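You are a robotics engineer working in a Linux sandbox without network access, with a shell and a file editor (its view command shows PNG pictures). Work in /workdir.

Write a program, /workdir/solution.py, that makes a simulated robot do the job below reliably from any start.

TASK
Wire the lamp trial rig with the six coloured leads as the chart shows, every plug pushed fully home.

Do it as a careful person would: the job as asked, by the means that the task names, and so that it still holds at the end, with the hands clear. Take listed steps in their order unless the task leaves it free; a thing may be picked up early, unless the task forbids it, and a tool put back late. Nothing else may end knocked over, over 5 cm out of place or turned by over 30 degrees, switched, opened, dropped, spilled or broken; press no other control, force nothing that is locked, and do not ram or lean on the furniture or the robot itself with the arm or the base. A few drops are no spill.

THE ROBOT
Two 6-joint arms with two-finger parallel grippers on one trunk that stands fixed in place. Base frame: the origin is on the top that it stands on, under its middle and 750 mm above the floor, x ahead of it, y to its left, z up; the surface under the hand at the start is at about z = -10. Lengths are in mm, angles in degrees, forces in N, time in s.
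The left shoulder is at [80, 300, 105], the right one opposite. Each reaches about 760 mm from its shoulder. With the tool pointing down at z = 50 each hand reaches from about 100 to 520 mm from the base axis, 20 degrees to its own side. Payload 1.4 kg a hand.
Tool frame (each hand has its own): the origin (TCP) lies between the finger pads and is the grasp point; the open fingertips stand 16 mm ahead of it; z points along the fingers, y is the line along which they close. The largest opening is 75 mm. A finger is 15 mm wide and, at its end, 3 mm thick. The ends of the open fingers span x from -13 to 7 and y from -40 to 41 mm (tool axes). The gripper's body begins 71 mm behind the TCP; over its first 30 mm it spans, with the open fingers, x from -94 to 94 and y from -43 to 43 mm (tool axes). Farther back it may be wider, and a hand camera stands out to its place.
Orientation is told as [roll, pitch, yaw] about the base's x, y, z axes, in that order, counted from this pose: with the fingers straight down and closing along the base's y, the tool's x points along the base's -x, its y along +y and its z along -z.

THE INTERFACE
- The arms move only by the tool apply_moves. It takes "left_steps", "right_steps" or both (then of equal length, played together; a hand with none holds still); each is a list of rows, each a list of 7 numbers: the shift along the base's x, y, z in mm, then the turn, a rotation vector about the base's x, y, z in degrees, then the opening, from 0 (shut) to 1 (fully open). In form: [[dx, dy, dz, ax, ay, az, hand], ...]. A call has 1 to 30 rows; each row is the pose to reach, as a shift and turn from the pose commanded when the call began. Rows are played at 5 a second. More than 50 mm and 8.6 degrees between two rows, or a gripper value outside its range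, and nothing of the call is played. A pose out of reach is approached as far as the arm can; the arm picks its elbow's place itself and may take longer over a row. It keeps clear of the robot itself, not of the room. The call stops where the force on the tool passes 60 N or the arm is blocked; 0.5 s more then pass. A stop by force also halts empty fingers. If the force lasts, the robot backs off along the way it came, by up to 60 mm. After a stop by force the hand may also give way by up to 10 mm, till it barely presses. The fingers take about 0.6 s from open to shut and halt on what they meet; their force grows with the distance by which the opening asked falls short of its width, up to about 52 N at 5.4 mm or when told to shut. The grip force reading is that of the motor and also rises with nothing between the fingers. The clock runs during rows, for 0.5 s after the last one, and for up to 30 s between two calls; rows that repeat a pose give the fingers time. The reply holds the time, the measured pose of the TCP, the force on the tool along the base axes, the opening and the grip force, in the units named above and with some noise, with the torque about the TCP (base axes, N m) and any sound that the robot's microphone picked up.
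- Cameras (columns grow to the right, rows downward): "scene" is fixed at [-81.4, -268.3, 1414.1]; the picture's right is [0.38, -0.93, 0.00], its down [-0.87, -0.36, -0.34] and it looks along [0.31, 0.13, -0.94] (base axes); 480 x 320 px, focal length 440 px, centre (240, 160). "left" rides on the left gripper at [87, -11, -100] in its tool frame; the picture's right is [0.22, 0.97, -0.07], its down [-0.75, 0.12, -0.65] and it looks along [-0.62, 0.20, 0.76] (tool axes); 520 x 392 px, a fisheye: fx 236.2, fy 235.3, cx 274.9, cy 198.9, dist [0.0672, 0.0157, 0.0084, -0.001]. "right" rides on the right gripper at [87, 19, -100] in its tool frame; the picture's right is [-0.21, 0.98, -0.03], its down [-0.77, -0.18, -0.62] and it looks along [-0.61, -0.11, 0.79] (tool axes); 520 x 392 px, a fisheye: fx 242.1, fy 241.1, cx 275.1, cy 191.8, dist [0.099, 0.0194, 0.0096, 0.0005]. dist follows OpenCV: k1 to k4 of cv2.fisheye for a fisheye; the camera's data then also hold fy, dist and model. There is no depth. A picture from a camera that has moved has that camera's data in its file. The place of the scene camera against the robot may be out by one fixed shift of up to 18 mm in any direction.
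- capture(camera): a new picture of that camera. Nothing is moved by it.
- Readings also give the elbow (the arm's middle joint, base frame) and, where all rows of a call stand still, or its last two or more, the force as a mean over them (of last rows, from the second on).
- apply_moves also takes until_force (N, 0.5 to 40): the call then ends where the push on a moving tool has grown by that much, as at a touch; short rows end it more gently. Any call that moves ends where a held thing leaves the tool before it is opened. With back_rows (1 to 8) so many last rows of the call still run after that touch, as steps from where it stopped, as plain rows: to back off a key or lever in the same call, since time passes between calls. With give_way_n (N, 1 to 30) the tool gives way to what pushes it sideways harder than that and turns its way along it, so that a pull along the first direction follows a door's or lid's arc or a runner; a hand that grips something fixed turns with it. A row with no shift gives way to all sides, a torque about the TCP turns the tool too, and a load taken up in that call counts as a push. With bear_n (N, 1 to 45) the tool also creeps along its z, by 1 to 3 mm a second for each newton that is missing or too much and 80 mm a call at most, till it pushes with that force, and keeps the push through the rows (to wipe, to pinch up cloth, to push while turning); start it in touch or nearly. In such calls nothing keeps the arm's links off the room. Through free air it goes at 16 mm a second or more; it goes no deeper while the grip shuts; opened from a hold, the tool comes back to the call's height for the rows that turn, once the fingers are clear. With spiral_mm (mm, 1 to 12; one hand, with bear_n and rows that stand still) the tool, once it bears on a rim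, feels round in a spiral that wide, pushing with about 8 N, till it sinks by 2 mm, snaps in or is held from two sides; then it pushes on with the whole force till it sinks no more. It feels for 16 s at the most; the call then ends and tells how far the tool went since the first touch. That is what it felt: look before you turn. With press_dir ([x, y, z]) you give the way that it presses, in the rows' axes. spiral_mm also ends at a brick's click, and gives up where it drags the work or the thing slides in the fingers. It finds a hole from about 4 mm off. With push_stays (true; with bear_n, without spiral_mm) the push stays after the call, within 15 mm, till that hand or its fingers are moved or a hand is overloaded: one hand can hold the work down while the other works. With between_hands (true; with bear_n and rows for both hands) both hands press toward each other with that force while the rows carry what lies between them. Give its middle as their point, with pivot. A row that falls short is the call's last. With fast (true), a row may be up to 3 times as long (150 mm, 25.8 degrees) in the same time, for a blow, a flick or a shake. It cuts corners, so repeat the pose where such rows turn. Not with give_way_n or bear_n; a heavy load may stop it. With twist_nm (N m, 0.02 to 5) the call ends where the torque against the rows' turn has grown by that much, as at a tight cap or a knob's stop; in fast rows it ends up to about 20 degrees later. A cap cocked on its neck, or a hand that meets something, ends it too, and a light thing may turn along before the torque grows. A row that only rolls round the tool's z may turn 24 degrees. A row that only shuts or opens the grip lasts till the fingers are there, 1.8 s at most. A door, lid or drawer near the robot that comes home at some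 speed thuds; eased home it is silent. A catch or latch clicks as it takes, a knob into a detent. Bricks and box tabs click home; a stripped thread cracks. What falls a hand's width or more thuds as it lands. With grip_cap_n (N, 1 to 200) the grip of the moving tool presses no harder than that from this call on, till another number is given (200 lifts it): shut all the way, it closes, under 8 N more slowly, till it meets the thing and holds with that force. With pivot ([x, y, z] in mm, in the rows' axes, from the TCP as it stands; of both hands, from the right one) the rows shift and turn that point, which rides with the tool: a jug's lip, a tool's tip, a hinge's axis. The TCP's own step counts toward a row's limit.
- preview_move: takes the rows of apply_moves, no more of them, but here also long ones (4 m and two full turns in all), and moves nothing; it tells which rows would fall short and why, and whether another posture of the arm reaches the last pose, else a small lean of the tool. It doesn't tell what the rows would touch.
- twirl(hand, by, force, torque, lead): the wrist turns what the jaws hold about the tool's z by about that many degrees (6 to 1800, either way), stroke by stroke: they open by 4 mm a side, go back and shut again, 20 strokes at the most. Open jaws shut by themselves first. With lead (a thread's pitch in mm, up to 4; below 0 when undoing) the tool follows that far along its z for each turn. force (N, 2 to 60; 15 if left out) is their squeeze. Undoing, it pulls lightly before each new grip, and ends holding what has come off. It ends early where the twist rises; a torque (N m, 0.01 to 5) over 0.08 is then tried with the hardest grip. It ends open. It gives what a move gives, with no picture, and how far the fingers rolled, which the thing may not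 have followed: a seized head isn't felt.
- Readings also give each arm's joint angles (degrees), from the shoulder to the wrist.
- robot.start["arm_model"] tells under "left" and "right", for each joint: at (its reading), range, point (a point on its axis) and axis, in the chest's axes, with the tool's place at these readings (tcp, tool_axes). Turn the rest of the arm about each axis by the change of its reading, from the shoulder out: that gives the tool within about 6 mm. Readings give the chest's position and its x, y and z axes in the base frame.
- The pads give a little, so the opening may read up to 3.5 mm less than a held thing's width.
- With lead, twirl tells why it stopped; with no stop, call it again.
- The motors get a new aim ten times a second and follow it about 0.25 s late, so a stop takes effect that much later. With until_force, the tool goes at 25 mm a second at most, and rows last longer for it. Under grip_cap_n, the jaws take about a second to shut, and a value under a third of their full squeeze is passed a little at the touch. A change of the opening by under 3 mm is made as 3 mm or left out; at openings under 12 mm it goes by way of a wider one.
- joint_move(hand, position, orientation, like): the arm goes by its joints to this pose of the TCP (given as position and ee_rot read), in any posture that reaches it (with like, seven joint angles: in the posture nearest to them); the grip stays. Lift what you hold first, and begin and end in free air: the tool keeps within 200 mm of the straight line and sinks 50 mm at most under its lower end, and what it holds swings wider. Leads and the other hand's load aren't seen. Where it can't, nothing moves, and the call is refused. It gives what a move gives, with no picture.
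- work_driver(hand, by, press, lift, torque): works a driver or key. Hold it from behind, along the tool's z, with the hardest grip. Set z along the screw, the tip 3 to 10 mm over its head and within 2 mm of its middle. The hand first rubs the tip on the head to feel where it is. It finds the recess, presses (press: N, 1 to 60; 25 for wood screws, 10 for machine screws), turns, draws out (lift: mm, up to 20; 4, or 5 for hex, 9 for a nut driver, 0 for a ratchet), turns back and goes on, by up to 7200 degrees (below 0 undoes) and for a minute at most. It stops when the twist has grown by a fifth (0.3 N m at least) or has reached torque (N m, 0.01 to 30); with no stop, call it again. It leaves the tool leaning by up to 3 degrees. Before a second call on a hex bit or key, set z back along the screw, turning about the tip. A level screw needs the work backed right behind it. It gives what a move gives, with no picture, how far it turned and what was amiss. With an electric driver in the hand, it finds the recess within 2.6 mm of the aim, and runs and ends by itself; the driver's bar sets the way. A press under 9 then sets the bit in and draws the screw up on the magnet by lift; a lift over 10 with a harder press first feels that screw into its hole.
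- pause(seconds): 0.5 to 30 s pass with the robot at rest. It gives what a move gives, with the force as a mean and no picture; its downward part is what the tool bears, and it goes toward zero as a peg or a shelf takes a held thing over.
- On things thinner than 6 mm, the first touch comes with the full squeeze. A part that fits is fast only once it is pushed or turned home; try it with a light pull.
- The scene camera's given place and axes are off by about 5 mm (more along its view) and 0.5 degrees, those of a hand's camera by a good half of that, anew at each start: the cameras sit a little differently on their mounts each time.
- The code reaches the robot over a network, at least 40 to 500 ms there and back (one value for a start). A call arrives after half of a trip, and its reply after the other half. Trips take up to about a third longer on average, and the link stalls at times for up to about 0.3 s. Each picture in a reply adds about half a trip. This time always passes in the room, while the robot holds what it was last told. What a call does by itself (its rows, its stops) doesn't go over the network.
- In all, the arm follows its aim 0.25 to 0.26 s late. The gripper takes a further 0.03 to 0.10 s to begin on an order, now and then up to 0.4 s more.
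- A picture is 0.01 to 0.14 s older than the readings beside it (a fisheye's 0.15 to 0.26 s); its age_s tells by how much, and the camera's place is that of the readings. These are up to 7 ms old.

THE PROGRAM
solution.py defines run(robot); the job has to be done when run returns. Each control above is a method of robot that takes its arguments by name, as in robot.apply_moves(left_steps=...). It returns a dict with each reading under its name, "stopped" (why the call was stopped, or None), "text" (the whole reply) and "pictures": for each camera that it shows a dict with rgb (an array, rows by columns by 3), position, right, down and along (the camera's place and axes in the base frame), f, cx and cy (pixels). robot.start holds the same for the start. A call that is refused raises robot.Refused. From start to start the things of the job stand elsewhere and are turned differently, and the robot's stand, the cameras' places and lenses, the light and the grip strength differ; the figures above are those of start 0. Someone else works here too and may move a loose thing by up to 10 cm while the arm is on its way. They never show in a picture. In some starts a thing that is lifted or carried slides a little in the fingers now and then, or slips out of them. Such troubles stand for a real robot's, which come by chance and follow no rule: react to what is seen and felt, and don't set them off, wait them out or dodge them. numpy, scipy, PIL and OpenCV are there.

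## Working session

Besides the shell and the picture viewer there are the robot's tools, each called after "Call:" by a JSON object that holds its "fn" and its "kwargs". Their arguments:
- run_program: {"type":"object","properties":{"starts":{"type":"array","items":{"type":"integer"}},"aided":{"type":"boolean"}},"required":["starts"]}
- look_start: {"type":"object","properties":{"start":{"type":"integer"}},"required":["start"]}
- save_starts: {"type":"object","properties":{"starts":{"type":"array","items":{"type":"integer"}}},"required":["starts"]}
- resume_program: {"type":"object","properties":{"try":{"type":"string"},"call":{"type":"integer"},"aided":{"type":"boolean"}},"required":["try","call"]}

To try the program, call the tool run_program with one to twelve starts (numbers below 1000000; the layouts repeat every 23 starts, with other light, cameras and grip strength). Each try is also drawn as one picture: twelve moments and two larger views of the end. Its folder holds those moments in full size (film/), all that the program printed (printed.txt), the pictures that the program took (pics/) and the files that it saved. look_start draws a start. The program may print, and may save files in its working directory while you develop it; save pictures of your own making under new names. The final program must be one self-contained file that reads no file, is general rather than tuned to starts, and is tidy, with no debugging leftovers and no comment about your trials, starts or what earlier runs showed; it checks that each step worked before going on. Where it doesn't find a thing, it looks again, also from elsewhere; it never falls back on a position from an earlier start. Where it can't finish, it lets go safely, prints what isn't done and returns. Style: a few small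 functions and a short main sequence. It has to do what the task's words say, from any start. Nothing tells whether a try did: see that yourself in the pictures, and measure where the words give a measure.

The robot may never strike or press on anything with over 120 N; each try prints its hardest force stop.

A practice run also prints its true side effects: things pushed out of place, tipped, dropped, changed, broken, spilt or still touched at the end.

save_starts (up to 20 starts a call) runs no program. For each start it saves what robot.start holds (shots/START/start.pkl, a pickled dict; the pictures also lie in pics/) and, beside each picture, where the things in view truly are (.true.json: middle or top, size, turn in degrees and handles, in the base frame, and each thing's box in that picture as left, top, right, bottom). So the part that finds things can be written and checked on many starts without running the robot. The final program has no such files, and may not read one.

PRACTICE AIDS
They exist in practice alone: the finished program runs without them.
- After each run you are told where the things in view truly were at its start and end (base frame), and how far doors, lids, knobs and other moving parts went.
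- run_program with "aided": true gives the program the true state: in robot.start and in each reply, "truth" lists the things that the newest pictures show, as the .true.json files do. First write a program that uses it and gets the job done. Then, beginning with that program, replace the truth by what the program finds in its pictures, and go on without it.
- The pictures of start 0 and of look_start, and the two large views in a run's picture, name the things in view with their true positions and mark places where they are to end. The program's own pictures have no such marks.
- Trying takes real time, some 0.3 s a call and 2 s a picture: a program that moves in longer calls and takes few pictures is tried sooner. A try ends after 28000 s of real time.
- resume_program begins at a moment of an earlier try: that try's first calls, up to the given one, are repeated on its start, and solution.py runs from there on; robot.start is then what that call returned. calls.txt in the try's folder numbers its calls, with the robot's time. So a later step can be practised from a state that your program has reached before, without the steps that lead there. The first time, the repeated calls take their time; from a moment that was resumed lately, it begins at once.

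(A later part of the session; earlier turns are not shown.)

```bash
cd /workdir && cat src/g_task.py
```

```text
# ---------------------------------------------------------------- looking at the chart and for plugs

def views_of(cell, spot, yaws, tilts):
    """Looks at a spot from one posture after another, the nearest first."""
    poses = [frame(spot) @ turn(2, yaw) @ turn(1, 180 - tilt) @ frame((-25, 0, -140)) for yaw in yaws for tilt in tilts]
    postures = [(arm, arm.solve(pose, margin=3)) for arm in cell.arms for pose in poses]
    for arm, joints in sorted((each for each in postures if each[1] is not None),
                              key=lambda each: length(each[1] - each[0].joints)):
        if cell.clearance(arm, [joints]) > 20 and cell.may_take(arm, joints):
            with suppress(Trouble):
                cell.travel(arm, joints)
                yield arm.look()


def read_chart(cell):
    """A field that the views so far don't show plainly gets closer looks; one alone follows from the others."""
    scores = np.max([text_scores(view, cell.rig) for view in cell.views], 0)
    yaws = heading(cell.rig.pose[:, 1]) + np.arange(-45, 46, 15)
    for index, field in enumerate(apply(cell.rig.pose @ BOARD, FIELDS)):
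        views = itertools.islice(views_of(cell, field, yaws, (55, 70, 85)), 3)
        while best_reading(scores)[1][index] < 1 and (view := next(views, None)):
            scores = np.maximum(scores, text_scores(view, cell.rig))
    texts, plainness = best_reading(scores)
    left, colours, right = texts.reshape(3, -1)
    if np.sum(plainness < 0) > 1 or colours.min() < len(SOCKETS):
        raise Trouble("the chart can't be read")
    return {TEXTS[colour]: [TEXTS[end] for end in sorted(ends)] for colour, *ends in zip(colours, left, right)}


def look_at(cell, spot):
    """Looks down on a spot of the bench; tells which points of the map were seen well."""
    view = next(views_of(cell, spot, range(0, 360, 30), (-35, -15, 5, 25)), None)
    return cell.note_bench(view) if view else np.zeros(cell.clutter.shape, bool)


def loose_plugs(cell, colour):
    return [plug for plug in cell.plugs if plug.colour == colour]


def forget(cell, plugs):
    cell.plugs = [plug for plug in cell.plugs if all(plug is not other for other in plugs)]


def search(cell, colour):
    """The loose plugs of a lead; looks over the bench till as many are surely known as there should be."""
    count = len(set(cell.chart[colour]) - cell.filled - cell.stuck)
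    middle = np.mean([MODULES[name.split()[0]][0] for name in cell.chart[colour]])
    offsets = grid(np.arange(-440, 441, 40), np.arange(-280, 161, 40), [0]).reshape(-1, 3)
    spots = apply(cell.rig.pose, offsets[length(offsets).argsort()] + (middle, -210, -SOCKET_HEIGHT))
    doubts = [plug.pose[:3, 3] for plug in loose_plugs(cell, colour) if plug.score < SURE]
    spots = spots[(box_distance(STAND, spots) > 10) & (spots[:, 0] > -100)]
    spots = np.vstack([*cell.hints.pop(colour, []), *doubts, spots])
    while sum(plug.score > SURE for plug in loose_plugs(cell, colour)) < count and len(spots):
        spots = spots[~on_map(look_at(cell, spots[0]), spots) & (length(spots - spots[0]) > 70)]
    return loose_plugs(cell, colour)[:count]


# ---------------------------------------------------------------- handling plugs

# Places to try, left of and over the hole; the wide ring is for a socket that can't be seen.
FEELING = [(0, .2), (0, 2.2), (0, -1.9), (-2.1, .2), (2.1, .2), (1.6, 1.8), (-1.6, -1.5), (-1.6, 1.8), (1.6, -1.5)]
WIDE_FEELING = FEELING + [*4 * level(range(0, 360, 30))[:, :2]]
PUSHES = 7, 17, 25, 32, 38, 43, 47  # in N


def holds_plug(arm):
    return 10 < arm.reading("width") < 14.5


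def hover(cell, grasp, plug):
    """Looks at the plug from just over the place to grip it, and gives it as seen from there."""
    cell.travel(grasp.arm, grasp.arm.reach(HOVER @ plug.pose @ grasp.grip))
    forget(cell, [plug])
    view = grasp.arm.look()
    cell.note_bench(view)
    for seen in loose_plugs(cell, plug.colour):
        if apart(seen, plug) < 15 and seen.score < SURE < plug.score:  # the better look tells which way it points
            image = tints(view.rgb)
            seen.pose[:], _ = fit_lying_plug(view, image, *plug_and_ground(view, image, seen.pose), plug.pose, spin=60)
        if apart(seen, plug) < 15 and seen.pose[:3, 0] @ plug.pose[:3, 0] > .9:
            return seen
    raise Trouble(f"the {plug.colour} plug is not where it was seen")


def pick_up(arm, pose):
    """Sets the fingers on the bench, shuts them and lifts."""
    arm.slide(frame(10 * Z) @ pose, rest=0)
    arm.slide(ONTO_BENCH @ pose, step=5, rest=2)
    arm.grip(0)
    arm.taken_at = arm.pose()
    arm.slide(HOVER @ pose, rest=0)


def take(cell, grasp, plug):
    arm, plug = grasp.arm, hover(cell, grasp, plug)
    pick_up(arm, plug.pose @ grasp.grip)
    held = inv(arm.taken_at) @ plug.pose
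    arm.tip = frame(held[:3, 3] * (1, 0, 1)) @ turn(1, heading((held[0, 0], -held[2, 0]))) @ TIP
    arm.tip = arm.tip @ turn(0, 180 * is_reversed(grasp))
    if not holds_plug(arm):
        raise Trouble(f"the {plug.colour} plug was not gripped")
    return plug


def release(arm, away):
    arm.tip = arm.taken_at = None
    arm.grip(22)
    arm.slide(frame(away) @ arm.pose(), rest=0)
    arm.opening = OPEN


def lay(cell, arm, pose):
    cell.travel(arm, arm.reach(HOVER @ pose), step=20, rest=0)
    arm.slide(pose, rest=1)
    release(arm, HOVER[:3, 3])


def move_plug(cell, grasp, plug, place):
    plug = take(cell, grasp, plug)
    lay(cell, grasp.arm, place @ grasp.grip)
    plug.pose[:] = place
    cell.laid.append(place[:3, 3])


def drag_lead(cell, grasp, pose, place):
    cell.travel(grasp.arm, grasp.arm.reach(HOVER @ pose @ grasp.grip))
    pick_up(grasp.arm, pose @ grasp.grip)
    if grasp.arm.reading("width") < .8:
        raise Trouble("the lead was not gripped")
    lay(cell, grasp.arm, place @ grasp.grip)


def tip_from(mouth, arm):
    return (inv(mouth) @ arm.pose() @ arm.tip)[:3, 3]


def bring_tip(grasp, mouth, place, drift, tolerance):
    """Brings the pin's tip to a place from the mouth; drift, how far it lands from its aim, is renewed."""
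    arm = grasp.arm
    for _ in range(4):
        arm.run_up(mouth @ frame(place - drift) @ inv(arm.tip), (4 + .4 * grasp.room) * mouth[:3, 0])
        miss = tip_from(mouth, arm) - place
        drift += miss * (place[0] < 0 or arm.opening > 0, .8, .8)  # in depth only where nothing touches
        if length(drift) > 20:
            raise Trouble("the plug doesn't follow the hand")
        if length(miss * (arm.opening > 0, 1, 1)) < tolerance:
            break


def push_in(cell, arm, mouth, in_hole=False):
    """Pushes harder and harder as long as the pin sinks in straight; tells whether the plug snapped home."""
    arm.heard, lead, first = "", arm.aim - arm.joints, tip_from(mouth, arm)
    depths, moved = [], np.zeros(3)
    for force in PUSHES:
        astray = moved - np.clip(moved, (-99, -1.2, -1), (99, 1.2, .6))
        rest = arm.reach(mouth @ frame(first + moved - astray) @ inv(arm.tip)) + lead
        with suppress(Trouble):
            arm.push(rest, mouth[:3, :3] @ (force * X - astray))
        if "snap" in arm.heard:
            cell.snap_force = min(cell.snap_force, force)
            return True
        moved = tip_from(mouth, arm) - first
        depths.append(moved[0])
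        sinks = in_hole or min(.07 * (force - 7), 1.8) <= depths[-1] - depths[0] < PIN + 3
        if not (sinks or force < cell.snap_force) or length(moved[1:]) > 5 or not holds_plug(arm):
            break
    return False


def draws_out(arm, mouth):
    """Draws the hand back, farther if it stays; tells whether the plug came along."""
    for back in (10, 18):
        with suppress(Trouble):
            arm.slide(mouth @ frame(-back * X) @ inv(arm.tip), step=5)
        if tip_from(mouth, arm)[0] < -2:
            return holds_plug(arm)
    return False


def leave_in(cell, arm, socket, home):
    (cell.filled if home else cell.stuck).add(socket)
    cell.laid.clear()
    release(arm, cell.rig.pose[:3, :3] @ (0, -10, 40))
    if not home:
        raise Trouble(f"the plug in {socket} is not home")


def tip_to_steer(cell, arm, mouth, seen):
    """The held plug's tip, taken as less slanted than seen where the hand has no room to set it straight."""
    for tip in (seen @ turn(1, slant) for slant in (0, 2, -2, 4, -4, 6, -6, 8, -8)):
        at_home = apply(mouth @ frame(PIN * X) @ inv(tip), HAND_BALLS[:, :3])
        clear = min(box_distance(cell.rig.boxes(), at_home) - HAND_BALLS[:, 3]) > 2
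        if holds_plug(arm) and clear and cell.fits(arm, mouth @ inv(tip), gap=-10, floor=20) is not None:
            return tip
    raise Trouble("the plug slipped in the fingers")


def plug_in(cell, grasp, plug, socket):
    plug = take(cell, grasp, plug)
    arm, drift, lean = grasp.arm, np.zeros(3), turn(0, grasp.lean)
    as_taken, views = arm.tip, [arm.look()]
    cell.travel(arm, arm.reach(plugging_pose(cell, grasp, socket)), step=20, rest=0)
    views.append(arm.look())
    mouth = see_socket(cell, views[-1], socket) @ lean
    for offset in WIDE_FEELING if is_reversed(grasp) else FEELING:
        bring_tip(grasp, mouth, (-1 - .4 * grasp.room, 0, 0), drift, tolerance=5)
        views.append(arm.look())
        seen = see_held(views[:1] if is_reversed(grasp) else views[-3:], as_taken)
        arm.tip = tip_to_steer(cell, arm, cell.rig.socket(socket) @ lean, seen)
        mouth = see_socket(cell, views[-1], socket) @ lean
        bring_tip(grasp, mouth, (2.5, *offset), drift, tolerance=1)
        home = push_in(cell, arm, mouth)
        if home or not draws_out(arm, mouth):
            forget(cell, [plug])
            return leave_in(cell, arm, socket, home)
    raise Trouble(f"the plug didn't go into {socket}")


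def press_home(cell, grasp, socket):
    """Takes a new grip on a plug that is only part way in, and pushes again."""
    arm = grasp.arm
    cell.travel(arm, arm.reach(plugging_pose(cell, grasp, socket)))
    mouth = see_socket(cell, arm.look(), socket) @ turn(0, grasp.lean)
    arm.tip = inv(grasp.grip) @ TIP
    bring_tip(grasp, mouth, (PIN - 4, 0, -1), np.zeros(3), tolerance=2)
    arm.grip(0)
    cell.stuck.remove(socket)
    if not holds_plug(arm):
        raise Trouble(f"no plug is in {socket}")
    leave_in(cell, arm, socket, push_in(cell, arm, mouth, in_hole=True))


def let_go(cell, arm):
    """Draws what the hand holds clear of the rig and, if it came along, lays it back where it was taken."""
    def at_rig():
        return arm.tip is not None and tip_from(cell.rig.pose, arm)[1] > -8

    for back in (25, 50):
        with suppress(Trouble):
            if at_rig():
                arm.slide(frame(-back * cell.rig.pose[:3, 1]) @ arm.pose(), step=8, rest=1)
    with suppress(Trouble):
        if arm.taken_at is not None and arm.reading("width") > .8 and not at_rig():
            lay(cell, arm, arm.taken_at)
    with suppress(Trouble):
        if arm.opening < OPEN or arm.tip is not None:
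            release(arm, 30 * Z)


# ---------------------------------------------------------------- the job

def next_steps(cell, colour):
    """What can be done next for a lead, the best first; each is a function and its arguments."""
    sockets, taken = cell.chart[colour], cell.filled | cell.stuck
    for socket in cell.stuck.intersection(sockets):
        yield from ((press_home, grasp, socket) for grasp in plugging_grasps(cell, socket)[:3])
    if taken >= set(sockets):
        return
    plugs = sorted(search(cell, colour), key=lambda plug: apply(inv(cell.rig.pose) @ plug.pose, 100 * X)[0])
    ends = [end for end in zip(plugs[:1] + plugs[-1:], sockets, (1, -1)) if end[1] not in taken]
    anchor = next((cell.rig.socket(name)[:3, 3] for name in sockets if name in taken), None)
    for plug in plugs:
        if fenced_in(cell, plug.pose[:3, 3]):
            yield from itertools.islice(ways_to_drag(cell, colour, plug, anchor, anywhere=False), 1)
    for end in ends:
        if anchor is None and is_cramped(cell, end[1]):  # goes first, while the lead can still be laid freely
            yield from itertools.islice(itertools.chain(ways_to_plug(cell, *end), ways_to_move(cell, *end, None)), 1)
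    yield from itertools.islice((way for end in ends for way in ways_to_plug(cell, *end)), 2)
    yield from itertools.islice((way for end in ends for way in ways_to_move(cell, *end, anchor)), 1)
    yield from ways_to_drag(cell, colour, next((plug for plug in plugs if plug.score > SURE), None), anchor)


def step(cell, colour, failures):
    """Does one step for a lead; from the second failure on, it chooses another each time."""
    steps = list(itertools.islice(next_steps(cell, colour), max(failures, 1)))
    if not steps:
        raise Trouble(f"no {colour} plug can be found and reached")
    action, *arguments = steps[-1]
    action(cell, *arguments)


def wire(cell, colour):
    """Works at a lead till both its plugs are home, or too much has failed."""
    failures = 0
    for _ in range(14):
        if cell.filled >= set(cell.chart[colour]) or failures > 4:
            return
        try:
            step(cell, colour, failures)
            failures = 0
        except Trouble as trouble:
            print(f"{colour} lead: {trouble}")
            failures += 1
            for arm in cell.arms:
                let_go(cell, arm)
        cell.hints[colour] = [plug.pose[:3, 3] for plug in loose_plugs(cell, colour)]
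        forget(cell, loose_plugs(cell, colour))
        cell.contrast *= 0


def precedence(cell, colour):
    """First the leads that would fence in no other plug, and of those the one nearest to the rig."""
    others = [plug for plug in cell.plugs if plug.colour != colour and plug.score > SURE]
    distances = [-(inv(cell.rig.pose) @ plug.pose)[1, 3] for plug in loose_plugs(cell, colour)[:2]]
    return sum(in_bow(cell, colour, plug.pose[:3, 3], spare=25) for plug in others), np.mean(distances or [np.inf])


def wire_all(cell):
    for _ in range(6):
        waiting = list(cell.chart)
        while waiting:
            waiting.sort(key=lambda colour: precedence(cell, colour))
            wire(cell, waiting.pop(0))
        with suppress(Trouble):
            check_sockets(cell)
        if cell.filled == set(SOCKETS):
            break


def run(robot):
    cell = Cell(robot)
    try:
        calibrate(cell)
        cell.chart = read_chart(cell)
        wire_all(cell)
    except Trouble as trouble:
        print(trouble)
    cell.park_both()
    missing = sorted(set(SOCKETS) - cell.filled)
    print(f"Not done: no plug is home in {', '.join(missing)}." if missing else "All twelve plugs are home.")
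```

```bash
cd /workdir && cat src/f_plan.py
```

```text
# ---------------------------------------------------------------- choosing how to take a plug

HOVER = frame(60 * Z)
ONTO_BENCH = frame(-6 * Z)
# grip: the tool's pose in the plug's axes; lean: the hand's turn about the plug as it is pushed in;
# room: how far the plug is drawn back from the socket for its run-up.
Grasp = namedtuple("Grasp", "arm grip lean room", defaults=[0, 0])


def grip_pose(tilt, back=0, flip=0):
    """The fingertips at the plug's underside, back mm behind its middle, the hand tilted back by tilt."""
    underside = frame((-back, 0, -RADIUS)) @ turn(2, flip)
    return underside @ turn(1, 180 - tilt) @ frame((-1 - 5 * np.sign(tilt), 0, -15))


PLUGGING_GRIPS = [grip_pose(tilt, back=7) for tilt in (36, 40)]
REVERSED_GRIPS = [grip_pose(tilt, back=5, flip=180) for tilt in (0, -10)]  # need no room behind, but see no socket
ROOMS = 20, 12, 6
LEANS = [0], [-20, 20], [-40, 40], [-55, 55]
MOVING_GRIPS = [grip_pose(tilt, flip=flip) for tilt in (0, 20, -20, 35, -35) for flip in (0, 180)]


def is_reversed(grasp):
    return grasp.grip[1, 1] < 0


def taking_posture(cell, grasp, pose, ask=False):
    """The joint angles with which a plug that lies at this pose is gripped, or None; ask: also ask the robot."""
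    for lift, gap, floor in ((frame(), 3, -8), (HOVER, 6, FLOOR)):
        above = cell.fits(grasp.arm, lift @ pose @ grasp.grip, gap, floor)
        if above is None or own_gap(arm_balls(frame(), above)) < 12:
            return None
    joints = grasp.arm.solve(ONTO_BENCH @ pose @ grasp.grip)
    refused = ask and joints is not None and not cell.may_take(grasp.arm, *np.linspace(above, joints, 4))
    return None if refused else joints


def plugging_pose(cell, grasp, socket, place=None):
    """The tool's pose with the plug's tip at this place from the socket, else where the socket is first looked at."""
    tip = cell.rig.socket(socket) @ frame(place or (-grasp.room, 0, 28))
    return tip @ turn(0, grasp.lean) @ inv(TIP) @ grasp.grip


def plugging_grasps(cell, socket):
    """The plainest grasps with which a plug can be pushed into this socket, the nearer arm first."""
    def works(grasp):
        *poses, beyond = (plugging_pose(cell, grasp, socket, place)
                          for place in (None, (-grasp.room - 6, 0, 0), (PIN, 0, 0), (20, 0, 40)))
        postures = [cell.fits(grasp.arm, pose, gap=3) for pose in poses] + [grasp.arm.solve(beyond, margin=5)]
        return all(joints is not None for joints in postures) and cell.may_take(grasp.arm, *postures[:2])

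    arms = sorted(cell.arms, key=lambda arm: length(FEET[arm.name] - cell.rig.socket(socket)[:3, 3]))
    for grips, room, leans in itertools.product((PLUGGING_GRIPS, REVERSED_GRIPS), ROOMS, LEANS):
        grasps = list(filter(works, itertools.starmap(Grasp, itertools.product(arms, grips, leans, [room]))))
        if grasps:
            return grasps
    raise Trouble(f"{socket} is out of reach")


def is_cramped(cell, socket):
    plainest = plugging_grasps(cell, socket)[0]
    return is_reversed(plainest) or plainest.room < ROOMS[0] or abs(plainest.lean) > 20


def moving_grasps(cell, pose):
    """The grasps with which something that lies at this pose can be taken, each with its posture."""
    grasps = itertools.starmap(Grasp, itertools.product(cell.arms, MOVING_GRIPS))
    postures = [(grasp, taking_posture(cell, grasp, pose, ask=True)) for grasp in grasps]
    return [(grasp, joints) for grasp, joints in postures if joints is not None]


def swing(cell, pose, side):
    """How far a plug is turned away from the rig, counted the way round that leaves its lead unlooped.

    side is 1 for the lead's left end and -1 for its right one."""
    return (heading(pose[:3, 0]) - heading(cell.rig.pose[:, 1]) - 90 * side + 180) % 360 - 180 + 90 * side


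def turns_by(start, end, angle):
    """Whether the hand, between these postures, turns by that angle and not the other way round."""
    return start is not None and end is not None and abs((end - start) @ (1, 0, 0, 0, 0, -1) - angle) < 180


def carrying_grasp(cell, starts, place, angle):
    """The first of these grasps with which the hand can go on to this place, turning by angle, or None."""
    for grasp, start in starts:
        end = taking_posture(cell, grasp, place)
        if turns_by(start, end, angle) and cell.may_take(grasp.arm, end):
            return grasp


def in_bow(cell, colour, spots, spare=0):
    """Which spots lie between the rig and the bow that this lead makes once it is wired."""
    left, right = (cell.rig.socket(name)[:3, 3] for name in cell.chart[colour])
    local = (spots - (left + right) / 2) @ cell.rig.pose[:3, :2]
    return length(local / (length(right - left) / 2 + 20 + spare, 140 + spare)) < 1


def fenced_in(cell, spots):
    """Which spots lie behind a wired lead; a plug lifted from there would be threaded through it."""
    return sum(in_bow(cell, colour, spots) * (cell.filled >= set(ends)) * 1 for colour, ends in cell.chart.items()) > 0


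def roomy(cell, spots):
    """Which spots lie in the open before the rig."""
    from_foot = np.min([length(spots - foot) for foot in FEET.values()], 0)
    before_rig = (apply(inv(cell.rig.pose), spots)[:, 1] < -70) & ~fenced_in(cell, spots)
    return before_rig & (160 < from_foot) & (from_foot < 500) & (length(spots) > 140) & (spots[:, 0] > 30)


def places_to_lay(cell, plug, socket, side, anchor):
    """Places for a plug and the turn to each; first those that are bare and bend its lead gently."""
    start, mouth = plug.pose[:3, 3], cell.rig.socket(socket)[:3, 3]
    spots = start + cell.random.uniform((-300, -300, 0), (300, 300, 0), (4000, 3))
    swings = cell.random.uniform(-150, 150, len(spots))
    turns = swings - swing(cell, plug.pose, side)
    bent = apply(plug.pose, 140 * (np.sinc(turns / 360)[:, None] * level(turns / 2) - X))
    costs = length(spots - bent) + .6 * abs(turns) + 1500 * on_map(cv2.blur(cell.clutter, (35, 35)), spots)
    for earlier in cell.laid[:-1]:  # places at which it didn't stay
        costs += 200 * (length(spots - earlier) < 100)
    allowed = roomy(cell, spots)
    if anchor is not None:
        allowed &= length(spots - anchor) < max(length(start - anchor), length(mouth - anchor))
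    return [(frame(spots[i], plug.pose[:3, :3]) @ turn(2, turns[i]), turns[i]) for i in np.argsort(costs) if allowed[i]]


def ways_to_plug(cell, plug, socket, side):
    for grasp in plugging_grasps(cell, socket):
        start = taking_posture(cell, grasp, plug.pose)
        end = grasp.arm.solve(plugging_pose(cell, grasp, socket))
        if turns_by(start, end, -swing(cell, plug.pose, side)) and cell.may_take(grasp.arm, start):
            yield plug_in, grasp, plug, socket


def ways_to_move(cell, plug, socket, side, anchor):
    """Ways to lay a plug where it can be taken to its socket, if possible even after it has swung back."""
    def suits(place, spare, ask):
        swung = (place @ frame(-30 * X) @ turn(2, by) @ frame(30 * X) for by in (-spare, spare, 0))
        return all(any(taking_posture(cell, grasp, pose, ask) is not None for grasp in later) for pose in swung)

    starts, later = moving_grasps(cell, plug.pose), plugging_grasps(cell, socket)
    places = places_to_lay(cell, plug, socket, side, anchor) if starts else []
    for spare, (place, angle) in itertools.product((25, 5), places):
        grasp = suits(place, spare, ask=False) and carrying_grasp(cell, starts, place, angle)
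        if grasp and suits(place, spare, ask=True):
            yield move_plug, grasp, plug, place


def free_stretches(cell, colour, plug, anchor, anywhere):
    """Poses at which a lead lies free to be gripped, anywhere or only in the open; plug is None if it is hidden."""
    if plug:
        for back in (90, 200):
            look_at(cell, apply(plug.pose, -back * X))
        near = length(BENCH_MAP - apply(plug.pose, -120 * X)) < 220
    else:
        near = length(BENCH_MAP - np.mean([cell.rig.socket(name)[:3, 3] for name in cell.chart[colour]], 0)) < 550
    near &= (box_distance(cell.obstacles(), BENCH_MAP) > 12) & (anywhere | ~fenced_in(cell, BENCH_MAP))
    if anchor is not None:
        near &= length(BENCH_MAP - anchor) > 100  # nearer to its socket the lead hangs in the air
    height = frame((cell.rig.bench() + RADIUS) * Z)
    return [height @ pose for pose in find_lead(cell.contrast * near[..., None], colour)]


def ways_to_drag(cell, colour, plug, anchor, anywhere=True):
    """Ways to draw a plug into the open by its lead; anchor is where its other end is plugged in, or None."""
    poses = free_stretches(cell, colour, plug, anchor, anywhere)
    if not poses:
        return
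    start = cell.rig.pose[:3, 3] if anchor is None else anchor
    end = (plug.pose if plug else max(poses, key=lambda pose: length(pose[:3, 3] - start)))[:3, 3]
    for pose in sorted(poses, key=lambda pose: abs(length(pose[:3, 3] - end) - 70))[::4]:
        spots = pose[:3, 3] + cell.random.uniform((-200, -200, 0), (200, 200, 0), (400, 3))
        pulls = length(spots - end) - length(pose[:3, 3] - end)
        costs = length(spots - pose[:3, 3]) - .7 * pulls - 200 * roomy(cell, end + pulls[:, None] * unit(spots - end))
        costs += 500 * (pulls < 70)
        allowed = (pulls > 35) & roomy(cell, spots)
        if anchor is not None:
            allowed &= length(spots - anchor) < max(length(pose[:3, 3] - anchor), 130)
        starts = moving_grasps(cell, pose) if allowed.any() else []
        for place in (frame(spots[i], pose[:3, :3]) for i in np.argsort(costs) if allowed[i]):
            grasp = carrying_grasp(cell, starts, place, 0)
            if grasp:
                yield drag_lead, grasp, pose, place
                break
```

```bash
cd /workdir && cat src/e_cell.py; cat src/c_plugs.py
```

```text
# ---------------------------------------------------------------- the work place

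FLOOR = 25  # height over the bench that is left to the leads
STAND = [box(frame(), -20 * Z, 32 * Z, 54), box(frame(), 0 * Z, 95 * Z, 32), box(frame(), -40 * X, 1400 * Z, 18)]
STAND += [box(frame(foot), (-44, -110, -20), (44, 110, 3)) for foot in FEET.values()]
STAND += [box(frame(foot), 0 * Z, 70 * Z, 33) for foot in FEET.values()]


def look_for_rig(arms):
    scene, views = View(arms[0].call("capture", camera="scene")["pictures"]["scene"]), [arm.look() for arm in arms]
    balls = np.vstack([arm.balls(arm.joints) for arm in arms])
    return spot_rig([scene, *views], [ball_mask(scene, balls), *map(gripper_mask, views)])


class Cell:
    """The two arms, the rig, and what is known to be in its sockets."""

    def __init__(self, robot):
        self.arms = [Arm(robot, name) for name in FEET]
        self.rig = look_for_rig(self.arms)
        for arm in self.arms:
            arm.parked = parking_posture(self.rig, FEET[arm.name])
        self.views = []  # of the rig's front
        self.chart = {}  # for each colour its left and its right socket
        self.filled, self.stuck = set(), set()  # sockets whose plug is home, or only part way in
        self.plugs = []  # that lie loose
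        self.hints = {}  # for each colour, where to look first
        self.laid = []  # where plugs were laid since one last went home
        self.clutter, self.contrast = np.full(BENCH_MAP.shape[:2], .2), 0 * BENCH_MAP
        self.margin = 45  # that the arms keep from everything on their way; less once they are calibrated
        self.snap_force = 30  # by which a pin that is on its hole has begun to sink
        self.random = np.random.default_rng(0)

    def note_bench(self, view):
        """Renews the list of loose plugs and the map of clutter; tells which points were seen well."""
        plane = BENCH_MAP + (self.rig.bench() + RADIUS) * Z
        seen = in_sight(view, plane, self.obstacles()) & (abs(apply(inv(self.rig.pose), plane)[..., 0]) < HALF_BENCH)
        well_seen = cv2.erode(seen.astype(np.uint8), np.ones((19, 19))) > 0
        if well_seen.any():
            found, contrast = find_plugs(view, plane, seen)
            self.contrast[seen], self.clutter[seen] = contrast[seen], length(contrast[seen]) > .25
            earlier = [plug for plug in self.plugs
                       if not on_map(well_seen, plug.pose[:3, 3]) or any(apart(plug, new) < 6 for new in found)]
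            self.plugs = []
            for plug in sorted(found + earlier, key=lambda plug: -plug.score):
                if all(apart(plug, kept) > (22 if plug.colour == kept.colour else 10) for kept in self.plugs):
                    self.plugs.append(plug)
        return well_seen

    def obstacles(self):
        return self.rig.boxes() + STAND + [box(self.rig.socket(name), -34 * X, 0 * X, 8) for name in self.filled]

    def other(self, arm):
        return self.arms[1 - self.arms.index(arm)]

    def clearance(self, arm, path, floor=FLOOR):
        """The gap between the arm and everything else, for each posture of a path."""
        balls = np.array([arm.balls(joints) for joints in path])
        centres, radii = balls[:, 3:, :3], balls[:, 3:, 3]
        fixed = np.minimum(box_distance(self.obstacles(), centres), centres[..., 2] - self.rig.bench() - floor)
        other = self.other(arm).balls(self.other(arm).parked)
        return np.min([(fixed - radii).min(1), [min(ball_gap(each, other) - 35, own_gap(each)) for each in balls],
                       *(length((path - joints) * SWEEP) - 15 for joints in arm.barred)], 0)

    def fits(self, arm, pose, gap, floor=FLOOR):
        """The joint angles for a pose at which the arm keeps clear, or None."""
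        joints = arm.solve(pose)
        return joints if joints is not None and self.clearance(arm, [joints], floor) >= gap else None

    def may_take(self, arm, *postures):
        """Whether the robot lets the arm go through these postures and bend its elbow a little more."""
        aims = [*np.linspace(arm.aim, postures[0], 10)[1:-1], *postures, postures[-1] + (0, 0, 1.5, 0, 0, 0)]
        rows, why = arm.refused_rows(aims)
        if "other arm" in why:
            self.park(self.other(arm))
            rows, why = arm.refused_rows(aims)
        return not rows or rows[-1] <= 8 or rows[0] <= 6 and "another posture" in why

    def routes(self, arm, goal, step):
        """First the least bent ways that keep the margin, or gain it soon if they start or end closer."""
        first, last = self.clearance(arm, [arm.joints, goal]) - 2
        narrow = []
        for size in np.linspace(0, 200, 150):
            path = arm.arc(goal, size * unit(self.random.normal(size=3) + Z / 2), step)
            if path is not None:
                gain = 3 * np.arange(len(path))
                wanted = np.minimum(np.minimum(first + gain, last + gain[::-1]), self.margin)
                lack = (wanted - self.clearance(arm, path)).max()
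                if lack <= 0:
                    yield path
                elif lack < self.margin / 2:
                    narrow.append((lack, size, path))
        yield from (path for _, _, path in sorted(narrow))

    def travel(self, arm, goal, step=35, rest=3):
        """Only one arm is out at a time."""
        if goal is not arm.parked:
            self.park(self.other(arm))
        routes = self.routes(arm, goal, step)
        path = next(routes, None)
        if path is None:
            raise Trouble(f"no free way for the {arm.name} arm")
        if not arm.may_follow(path):
            path = next(filter(arm.may_follow, itertools.islice(routes, 7, None, 8)), path)
        arm.go_warily(path, rest)
        if not arm.aim_is_known or rest and arm.is_off_aim():
            with suppress(Trouble):
                arm.renew_aim()

    def park(self, arm):
        if abs(arm.joints - arm.parked).max() > 5:
            self.travel(arm, arm.parked, rest=0)

    def park_both(self):
        for arm in self.arms:
            with suppress(Trouble):
                self.park(arm)


# ---------------------------------------------------------------- measuring the rig and the arms

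def softened(misses, scale):
    """Residuals in which those far beyond scale count for little."""
    size = length(misses)[:, None] / scale + 1e-9
    return (misses / scale * np.sqrt(np.log1p(size ** 2)) / size).ravel()


def mark_misses(view, rig, marks):
    return (unit(apply(inv(view.pose), rig.points(marks[:, 0], marks[:, 1]))) - marks[:, 2]) * view.focal[0]


def viewpoints(cell, arm, count):
    """Postures, as unlike as can be, from which the arm's camera sees the rig's front."""
    found = []
    for _ in range(3000):
        across, back, up, swing, tilt = cell.random.uniform((-450, -240, 30, -95, -10), (450, -70, 120, 95, 40))
        pose = cell.rig.pose @ frame((across, back, up)) @ turn(2, 90 + swing) @ turn(1, 180 - tilt)
        if len(found) < 150 and abs(across - 1.5 * swing) < 430 and length(pose[:2, 3] - FEET[arm.name][:2]) < 500:
            joints = cell.fits(arm, pose, gap=42)
            found += [] if joints is None else [joints]
    chosen = found[:1]
    while len(chosen) < min(count, len(found)):
        chosen.append(found[cdist(found, chosen).min(1).argmax()])
    return sorted(chosen, key=lambda joints: joints[5] - joints[0])


def fit_errors(cell, tolerance):
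    """Finds the rig's place and size and the arms' errors that best explain the marks in all views."""
    spread = np.r_[50, 50, 15, 5, .04, ERROR_SPREAD.ravel(), ERROR_SPREAD.ravel()]
    expected = np.r_[cell.rig.pose[:3, 3], heading(cell.rig.pose[:, 1]), 1, np.zeros(2 * ERROR_SPREAD.size)]

    def residuals(numbers):
        cell.rig = rig_at(*numbers[:5])
        for arm, errors in zip(cell.arms, numbers[5:].reshape(2, -1, 6)):
            arm.errors = errors.copy()
        misses = np.vstack([mark_misses(view.arm.place_view(view), cell.rig, view.marks) for view in cell.views])
        return np.r_[softened(misses, tolerance), (numbers - expected) / spread]

    start = np.r_[expected[:4], cell.rig.size, np.ravel([arm.errors for arm in cell.arms])]
    residuals(least_squares(residuals, start, x_scale=spread, max_nfev=7).x)


def recognise_rig(cell):
    """Fits ever more closely; tells how many marks in a view lie just where the fit puts them, for the worse arm."""
    for arm in cell.arms:
        arm.errors = np.zeros_like(ERROR_SPREAD)
    for reach, tolerance in ((70, 25), (30, 10), (15, 4), (8, 2), (5, 1)):
        for view in cell.views:
            view.marks = (find_names if reach > 20 else find_marks)(view.arm.place_view(view), cell.rig, reach)
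        fit_errors(cell, tolerance)
    return min(np.mean([np.sum(length(mark_misses(view, cell.rig, view.marks)) < 2)
                        for view in cell.views if view.arm is arm]) for arm in cell.arms)


def calibrate(cell):
    """Looks at the rig's front from many postures of each arm; if too little is recognised, seeks the rig anew."""
    cell.park_both()
    for enough in (5, 4, 3):
        for arm in cell.arms:
            for joints in viewpoints(cell, arm, 12):
                with suppress(Trouble):
                    cell.travel(arm, joints)
                    cell.views.append(arm.look())
        if {view.arm for view in cell.views} == set(cell.arms) and recognise_rig(cell) > enough:
            cell.margin = 15
            for view in cell.views:
                cell.note_bench(view)
            return
        cell.park_both()
        cell.rig = look_for_rig(cell.arms)
    raise Trouble("the rig was not recognised")


def open_holes(cell, marks):
    """The sockets whose holes are among these marks."""
    points = cell.rig.points(marks[:, 0], marks[:, 1])
    return {name for name in SOCKETS if np.any(length(points - cell.rig.socket(name)[:3, 3]) < 1)}


def check_sockets(cell):
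    """Looks again from where the empty sockets were seen; a hole shows only if no plug is in it."""
    views, unchecked = list(cell.views), set(SOCKETS)
    while views:
        views.sort(key=lambda view: len(open_holes(cell, view.marks) & unchecked))
        view = views.pop()
        if sought := open_holes(cell, view.marks) & unchecked:
            with suppress(Trouble):
                cell.travel(view.arm, view.joints)
                empty = open_holes(cell, find_marks(view.arm.look(), cell.rig, 5))
                cell.filled -= empty
                cell.stuck = (cell.stuck | sought) - empty - cell.filled
                unchecked -= sought


def see_socket(cell, view, name):
    """Where a socket is against the hand, by the marks around it."""
    marks = find_marks(view, cell.rig, 12)

    def rig(six):
        return Rig(view.tool @ nudge(six) @ inv(view.tool) @ cell.rig.pose, cell.rig.size)

    def residuals(six):
        return np.r_[softened(mark_misses(view, rig(six), marks), .7), six / (4, 4, 4, .5, .5, .5)]

    return rig(least_squares(residuals, np.zeros(6)).x).socket(name)


# ---------------------------------------------------------------- seeing plugs

# A plug's axes: toward its pin, to the left, up; from the middle of its body.
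RADIUS, HALF_BODY, PIN = 6.5, 12.2, 9
TIP = frame((HALF_BODY + PIN) * X)
Plug = namedtuple("Plug", "colour pose score")
LEAD_TINTS = {"brown": (-.22, .92, -1.1), "black": (-.33, .11, -.35), "purple": (-.08, -.8, -1.1),  # against the bench
              "red": (-.28, 1.25, -2.3), "yellow": (0, 2.35, -.84), "white": (.33, .22, -.44)}
LIKELY, SURE = .58, .78  # scores of a plug
MAP_STEP = 2
BENCH_MAP = grid(np.arange(-200., 720, MAP_STEP), np.arange(-850., 850, MAP_STEP), [0])[:, :, 0]


def apart(plug, other):
    return length((plug.pose - other.pose)[:3, 3])


def on_map(image, points):
    cells = ((points - BENCH_MAP[0, 0])[..., :2] / MAP_STEP).round().astype(int)
    cells = np.clip(cells, 0, np.subtract(image.shape, 1))
    return image[cells[..., 0], cells[..., 1]]


def outline(grow):
    """Points round a plug's body as it is seen: along it, beside it, toward the end's visible rim."""
    radius, half = RADIUS + grow, HALF_BODY + grow
    arc = np.radians([20, 45, 70, 90, 110, 135, 160])
    front = np.c_[np.full(7, half), radius * np.cos(arc), radius * np.sin(arc)]
    sides = grid(np.linspace(-10, 10, 4), [-radius, radius], [0]).reshape(-1, 3)
    return np.vstack([front, -front[[0, 1, 5, 6]], sides])


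def sample_plugs(view, image, centres, axes, points):
    """The image's values at such points, for many guesses of a plug."""
    sight = centres - view.pose[:3, 3]
    beside = unit(np.cross(axes, sight))
    rim = np.cross(axes, beside) * np.sign((axes * sight).sum(-1, keepdims=True))
    return view.sample(image, centres[:, None] + points @ np.stack([axes, beside, rim], 1))


def fit_lying_plug(view, image, colour, ground, guess, spin=180):
    """The pose, near the guess and turned by spin at most, at which a plug of this colour best explains the image."""
    from_ground = np.minimum(length(image - ground), max(length(colour - ground), 1.3))
    likeness = 1 / (1 + ((length(image - colour) + .02) / (from_ground + .02)) ** 4)
    parts = [(np.outer([-18, -22, -26, -30, -34], X), .3), (np.outer([20, 25, 29, 33], X), -.3),
             (outline(-4), .4), (outline(-1.2), .6), (outline(1.2), -.6), (outline(3.5), -.4)]
    points = np.vstack([part for part, _ in parts])
    weights = np.concatenate([np.full(len(part), weight / len(part) / 1.3) for part, weight in parts])
    best = np.array([[*guess[:3, 3], heading(guess[:, 0])]])
    for shifts, turns, kept in ((np.arange(-14, 15, 2), np.arange(-spin, spin, 15), 16),
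                                (np.arange(-2, 2.1, 1), np.arange(-8, 9, 4), 3),
                                (np.arange(-.6, .7, .3), np.arange(-2, 3), 1)):
        guesses = (best[:, None] + grid(shifts, shifts, [0], turns).reshape(-1, 4)).reshape(-1, 4)
        values = sample_plugs(view, likeness, guesses[:, :3], level(guesses[:, 3]), points)
        scores = values @ weights - .18 * values[:, -8:].reshape(-1, 4, 2).mean(1).max(1)  # neither side goes on
        best = guesses[np.argsort(-scores)[:kept]]
    return frame(best[0, :3]) @ turn(2, best[0, 3]), scores.max()


def sample_outline(view, image, pose, grow):
    return sample_plugs(view, image, pose[None, :3, 3], pose[None, :3, 0], outline(grow))[0]


def plug_and_ground(view, image, pose):
    """The tints within a plug's outline and just outside it."""
    return [np.median(sample_outline(view, image, pose, grow), 0) for grow in (-4, 2.5)]


def colour_name(contrast):
    miss, name = min((length(contrast - strength * np.array(tint)), name) for name, tint in LEAD_TINTS.items()
                     for strength in np.arange(.8 if name == "red" else .65, 1.3, .05))  # a faint red is brown
    return name if miss < .5 * length(contrast) > .13 else None


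def see_held(views, tip):
    """The pose of the held plug's tip in the tool's axes, by the edges of its body's two ends."""
    images = [cv2.GaussianBlur(tints(view.rgb) * np.float32([2, .5, .5]), (0, 0), .6) for view in views]
    body, radius = tip @ inv(TIP), views[-1].opening / 2 + .3
    ups = np.arange(-10, 10.1, .25)
    shifts = grid([0], np.arange(-1.5, 1.6, .25), ups)[0]

    def edge(end, angles):
        inner, outer = (shifts.reshape(-1, 1, 3) + end * X + level(angles)[:, ::-1] * (radius + by) for by in (-.5, .5))
        steps = [view.sample(image, apply(view.tool @ body, inner)) - view.sample(image, apply(view.tool @ body, outer))
                 for view, image in zip(views, images)]
        return (length(steps) / (length(steps) + .15)).mean((0, 2)).reshape(shifts.shape[:2])

    eye = (inv(views[-1].tool @ body) @ views[-1].pose)[0, 3]
    rear, front = (edge(end, range(0, 360, 12) if end * eye > 0 else range(-50, 51, 10))
                   for end in (-HALF_BODY, HALF_BODY))
    scores = rear[:, :, None] + .5 * front[:, None] - .001 * ups[:, None] ** 2 - .015 * abs(ups[:, None] - ups)
    side, low, high = np.unravel_index(scores.argmax(), scores.shape)
    pitch = heading((2 * HALF_BODY, ups[low] - ups[high]))
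    return body @ frame((shifts[side, low] + shifts[side, high]) / 2) @ turn(1, pitch) @ TIP


def gripper_mask(view):
    """255 where the picture shows the room, 0 where it shows the camera's own gripper or nothing."""
    mask = np.where(cv2.blur(view.rgb, (9, 9)).max(-1) > 8, 255, 0).astype(np.uint8)
    half = view.opening / 2
    finger = np.array([(7, half, 16), (7, half + 4, 16), (7, half + 14, -20), (7, half + 27, -50),
                       (7, half + 27, -70), (7, half, -70), (-58, half, -42)])
    body = (level(range(0, 360, 15)) * 55 + [[[-44, 0, -62]], [[-44, 0, -150]]]).reshape(-1, 3)
    for part in (finger, finger * (1, -1, 1), body):
        cv2.fillConvexPoly(mask, cv2.convexHull(view.pixels(apply(view.tool, part)).astype(np.int32)), 0)
    return mask


def ball_mask(view, balls):
    """0 where these balls are in the picture, else 255."""
    mask = np.full(view.rgb.shape[:2], 255, np.uint8)
    radii = (balls[:, 3] + 10) * view.focal[0] / length(balls[:, :3] - view.pose[:3, 3])
    for (x, y), radius in zip(view.pixels(balls[:, :3]), radii):
        cv2.circle(mask, (round(x), round(y)), round(radius), 0, -1)
    return mask


def in_sight(view, plane, boxes):
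    """Which points of the bench's map the picture shows, near enough and with nothing before them."""
    eye, height = view.pose[:3, 3], plane[0, 0, 2]
    seen = view.sample(gripper_mask(view), plane)
    for into, half, rounding in boxes:
        corners = apply(inv(into), grid(*np.outer(half + rounding, (-1, 1))).reshape(-1, 3))
        corners[:, 2] = np.maximum(corners[:, 2], height)
        stretch = (eye[2] - height) / np.maximum(eye[2] - corners[:, 2:], 10)
        shadow = ((eye + (corners - eye) * stretch) - plane[0, 0])[:, 1::-1] / MAP_STEP
        cv2.fillConvexPoly(seen, cv2.convexHull(shadow.astype(np.int32)), 0)
    return (seen > 250) & (length(plane - eye) < min(2.6 * (eye[2] - height), 380))


def strength_of(colour, contrast):
    """How strongly a lead's colour shows at each point of a map of contrasts."""
    return np.maximum(3 * contrast @ unit(np.array(LEAD_TINTS[colour])) - 2 * length(contrast), 0)


def blobs(contrast):
    """Cells of the map at which something thick has the colour of a lead."""
    cells = []
    for colour in LEAD_TINTS:
        thick = cv2.GaussianBlur(cv2.erode(strength_of(colour, contrast), None), (0, 0), 2.5)
        cells += [cell for cell in np.argwhere((thick == cv2.dilate(thick, np.ones((9, 9)))) & (thick > .1))
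                  if all(length(cell - other) > 3 for other in cells)]
    return cells


def find_lead(contrast, colour):
    """Poses, at the map's height, along the stretches of a lead that lie free."""
    strengths = {name: cv2.GaussianBlur(strength_of(name, contrast), (0, 0), .8) for name in LEAD_TINTS}
    image, anything = strengths[colour] / length(LEAD_TINTS[colour]), np.max([*strengths.values()], 0) > .3
    spots, headings = BENCH_MAP[image > .25][::3], range(0, 180, 15)
    patch = grid(range(-16, 17, 4), [0, -8, 8, -11, 11, -14, 14], [0])[:, :, 0]
    strips = spots[:, None, None, None] + [apply(turn(2, angle), patch) for angle in headings]
    values, alone = on_map(image, strips), on_map(anything, strips[..., 1:, :]).sum((-1, -2)) < 3
    scores = (values[..., 0] - values[..., 1:3].max(-1)).min(-1) * alone
    poses = [frame(spots[i]) @ turn(2, headings[j]) for i, j in enumerate(scores.argmax(1)) if scores[i, j] > .2
             and max(strengths, key=lambda name: on_map(strengths[name], strips[i, j, :, 0]).sum()) == colour]
    if len(poses) < 4:
        return []
    groups = fclusterdata([pose[:3, 3] for pose in poses], 60, "distance")
    return np.array(poses)[groups == np.bincount(groups).argmax()]


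def find_plugs(view, plane, seen):
    """The plugs that lie on the bench, and a map of contrasts to the bare bench."""
    image, flat = tints(view.rgb), cv2.medianBlur(view.sample(view.rgb, plane), 3)
    around = cv2.blur(flat * (1. * seen[..., None]), (45, 45)) / (cv2.blur(1. * seen, (45, 45))[..., None] + 1e-6)
    flat[~seen] = around[~seen]
    bench = tints(cv2.medianBlur(flat, 41))
    contrast = (tints(flat) - bench) * seen[..., None]
    plugs = []
    for i, j in blobs(contrast):
        colour = tints(np.median(flat[max(i - 2, 0):i + 3, max(j - 2, 0):j + 3], (0, 1)))
        pose, _ = fit_lying_plug(view, image, colour, bench[i, j], frame(plane[i, j]))
        colour, shadow = plug_and_ground(view, image, pose)
        name = colour_name(colour - bench[i, j])
        if name and np.mean(sample_outline(view, gripper_mask(view), pose, 2.5) > 0) > .85:
            plugs.append(Plug(name, *fit_lying_plug(view, image, colour, shadow, pose)))
    return [plug for plug in plugs if plug.score > LIKELY and on_map(seen, plug.pose[:3, 3])], contrast
```

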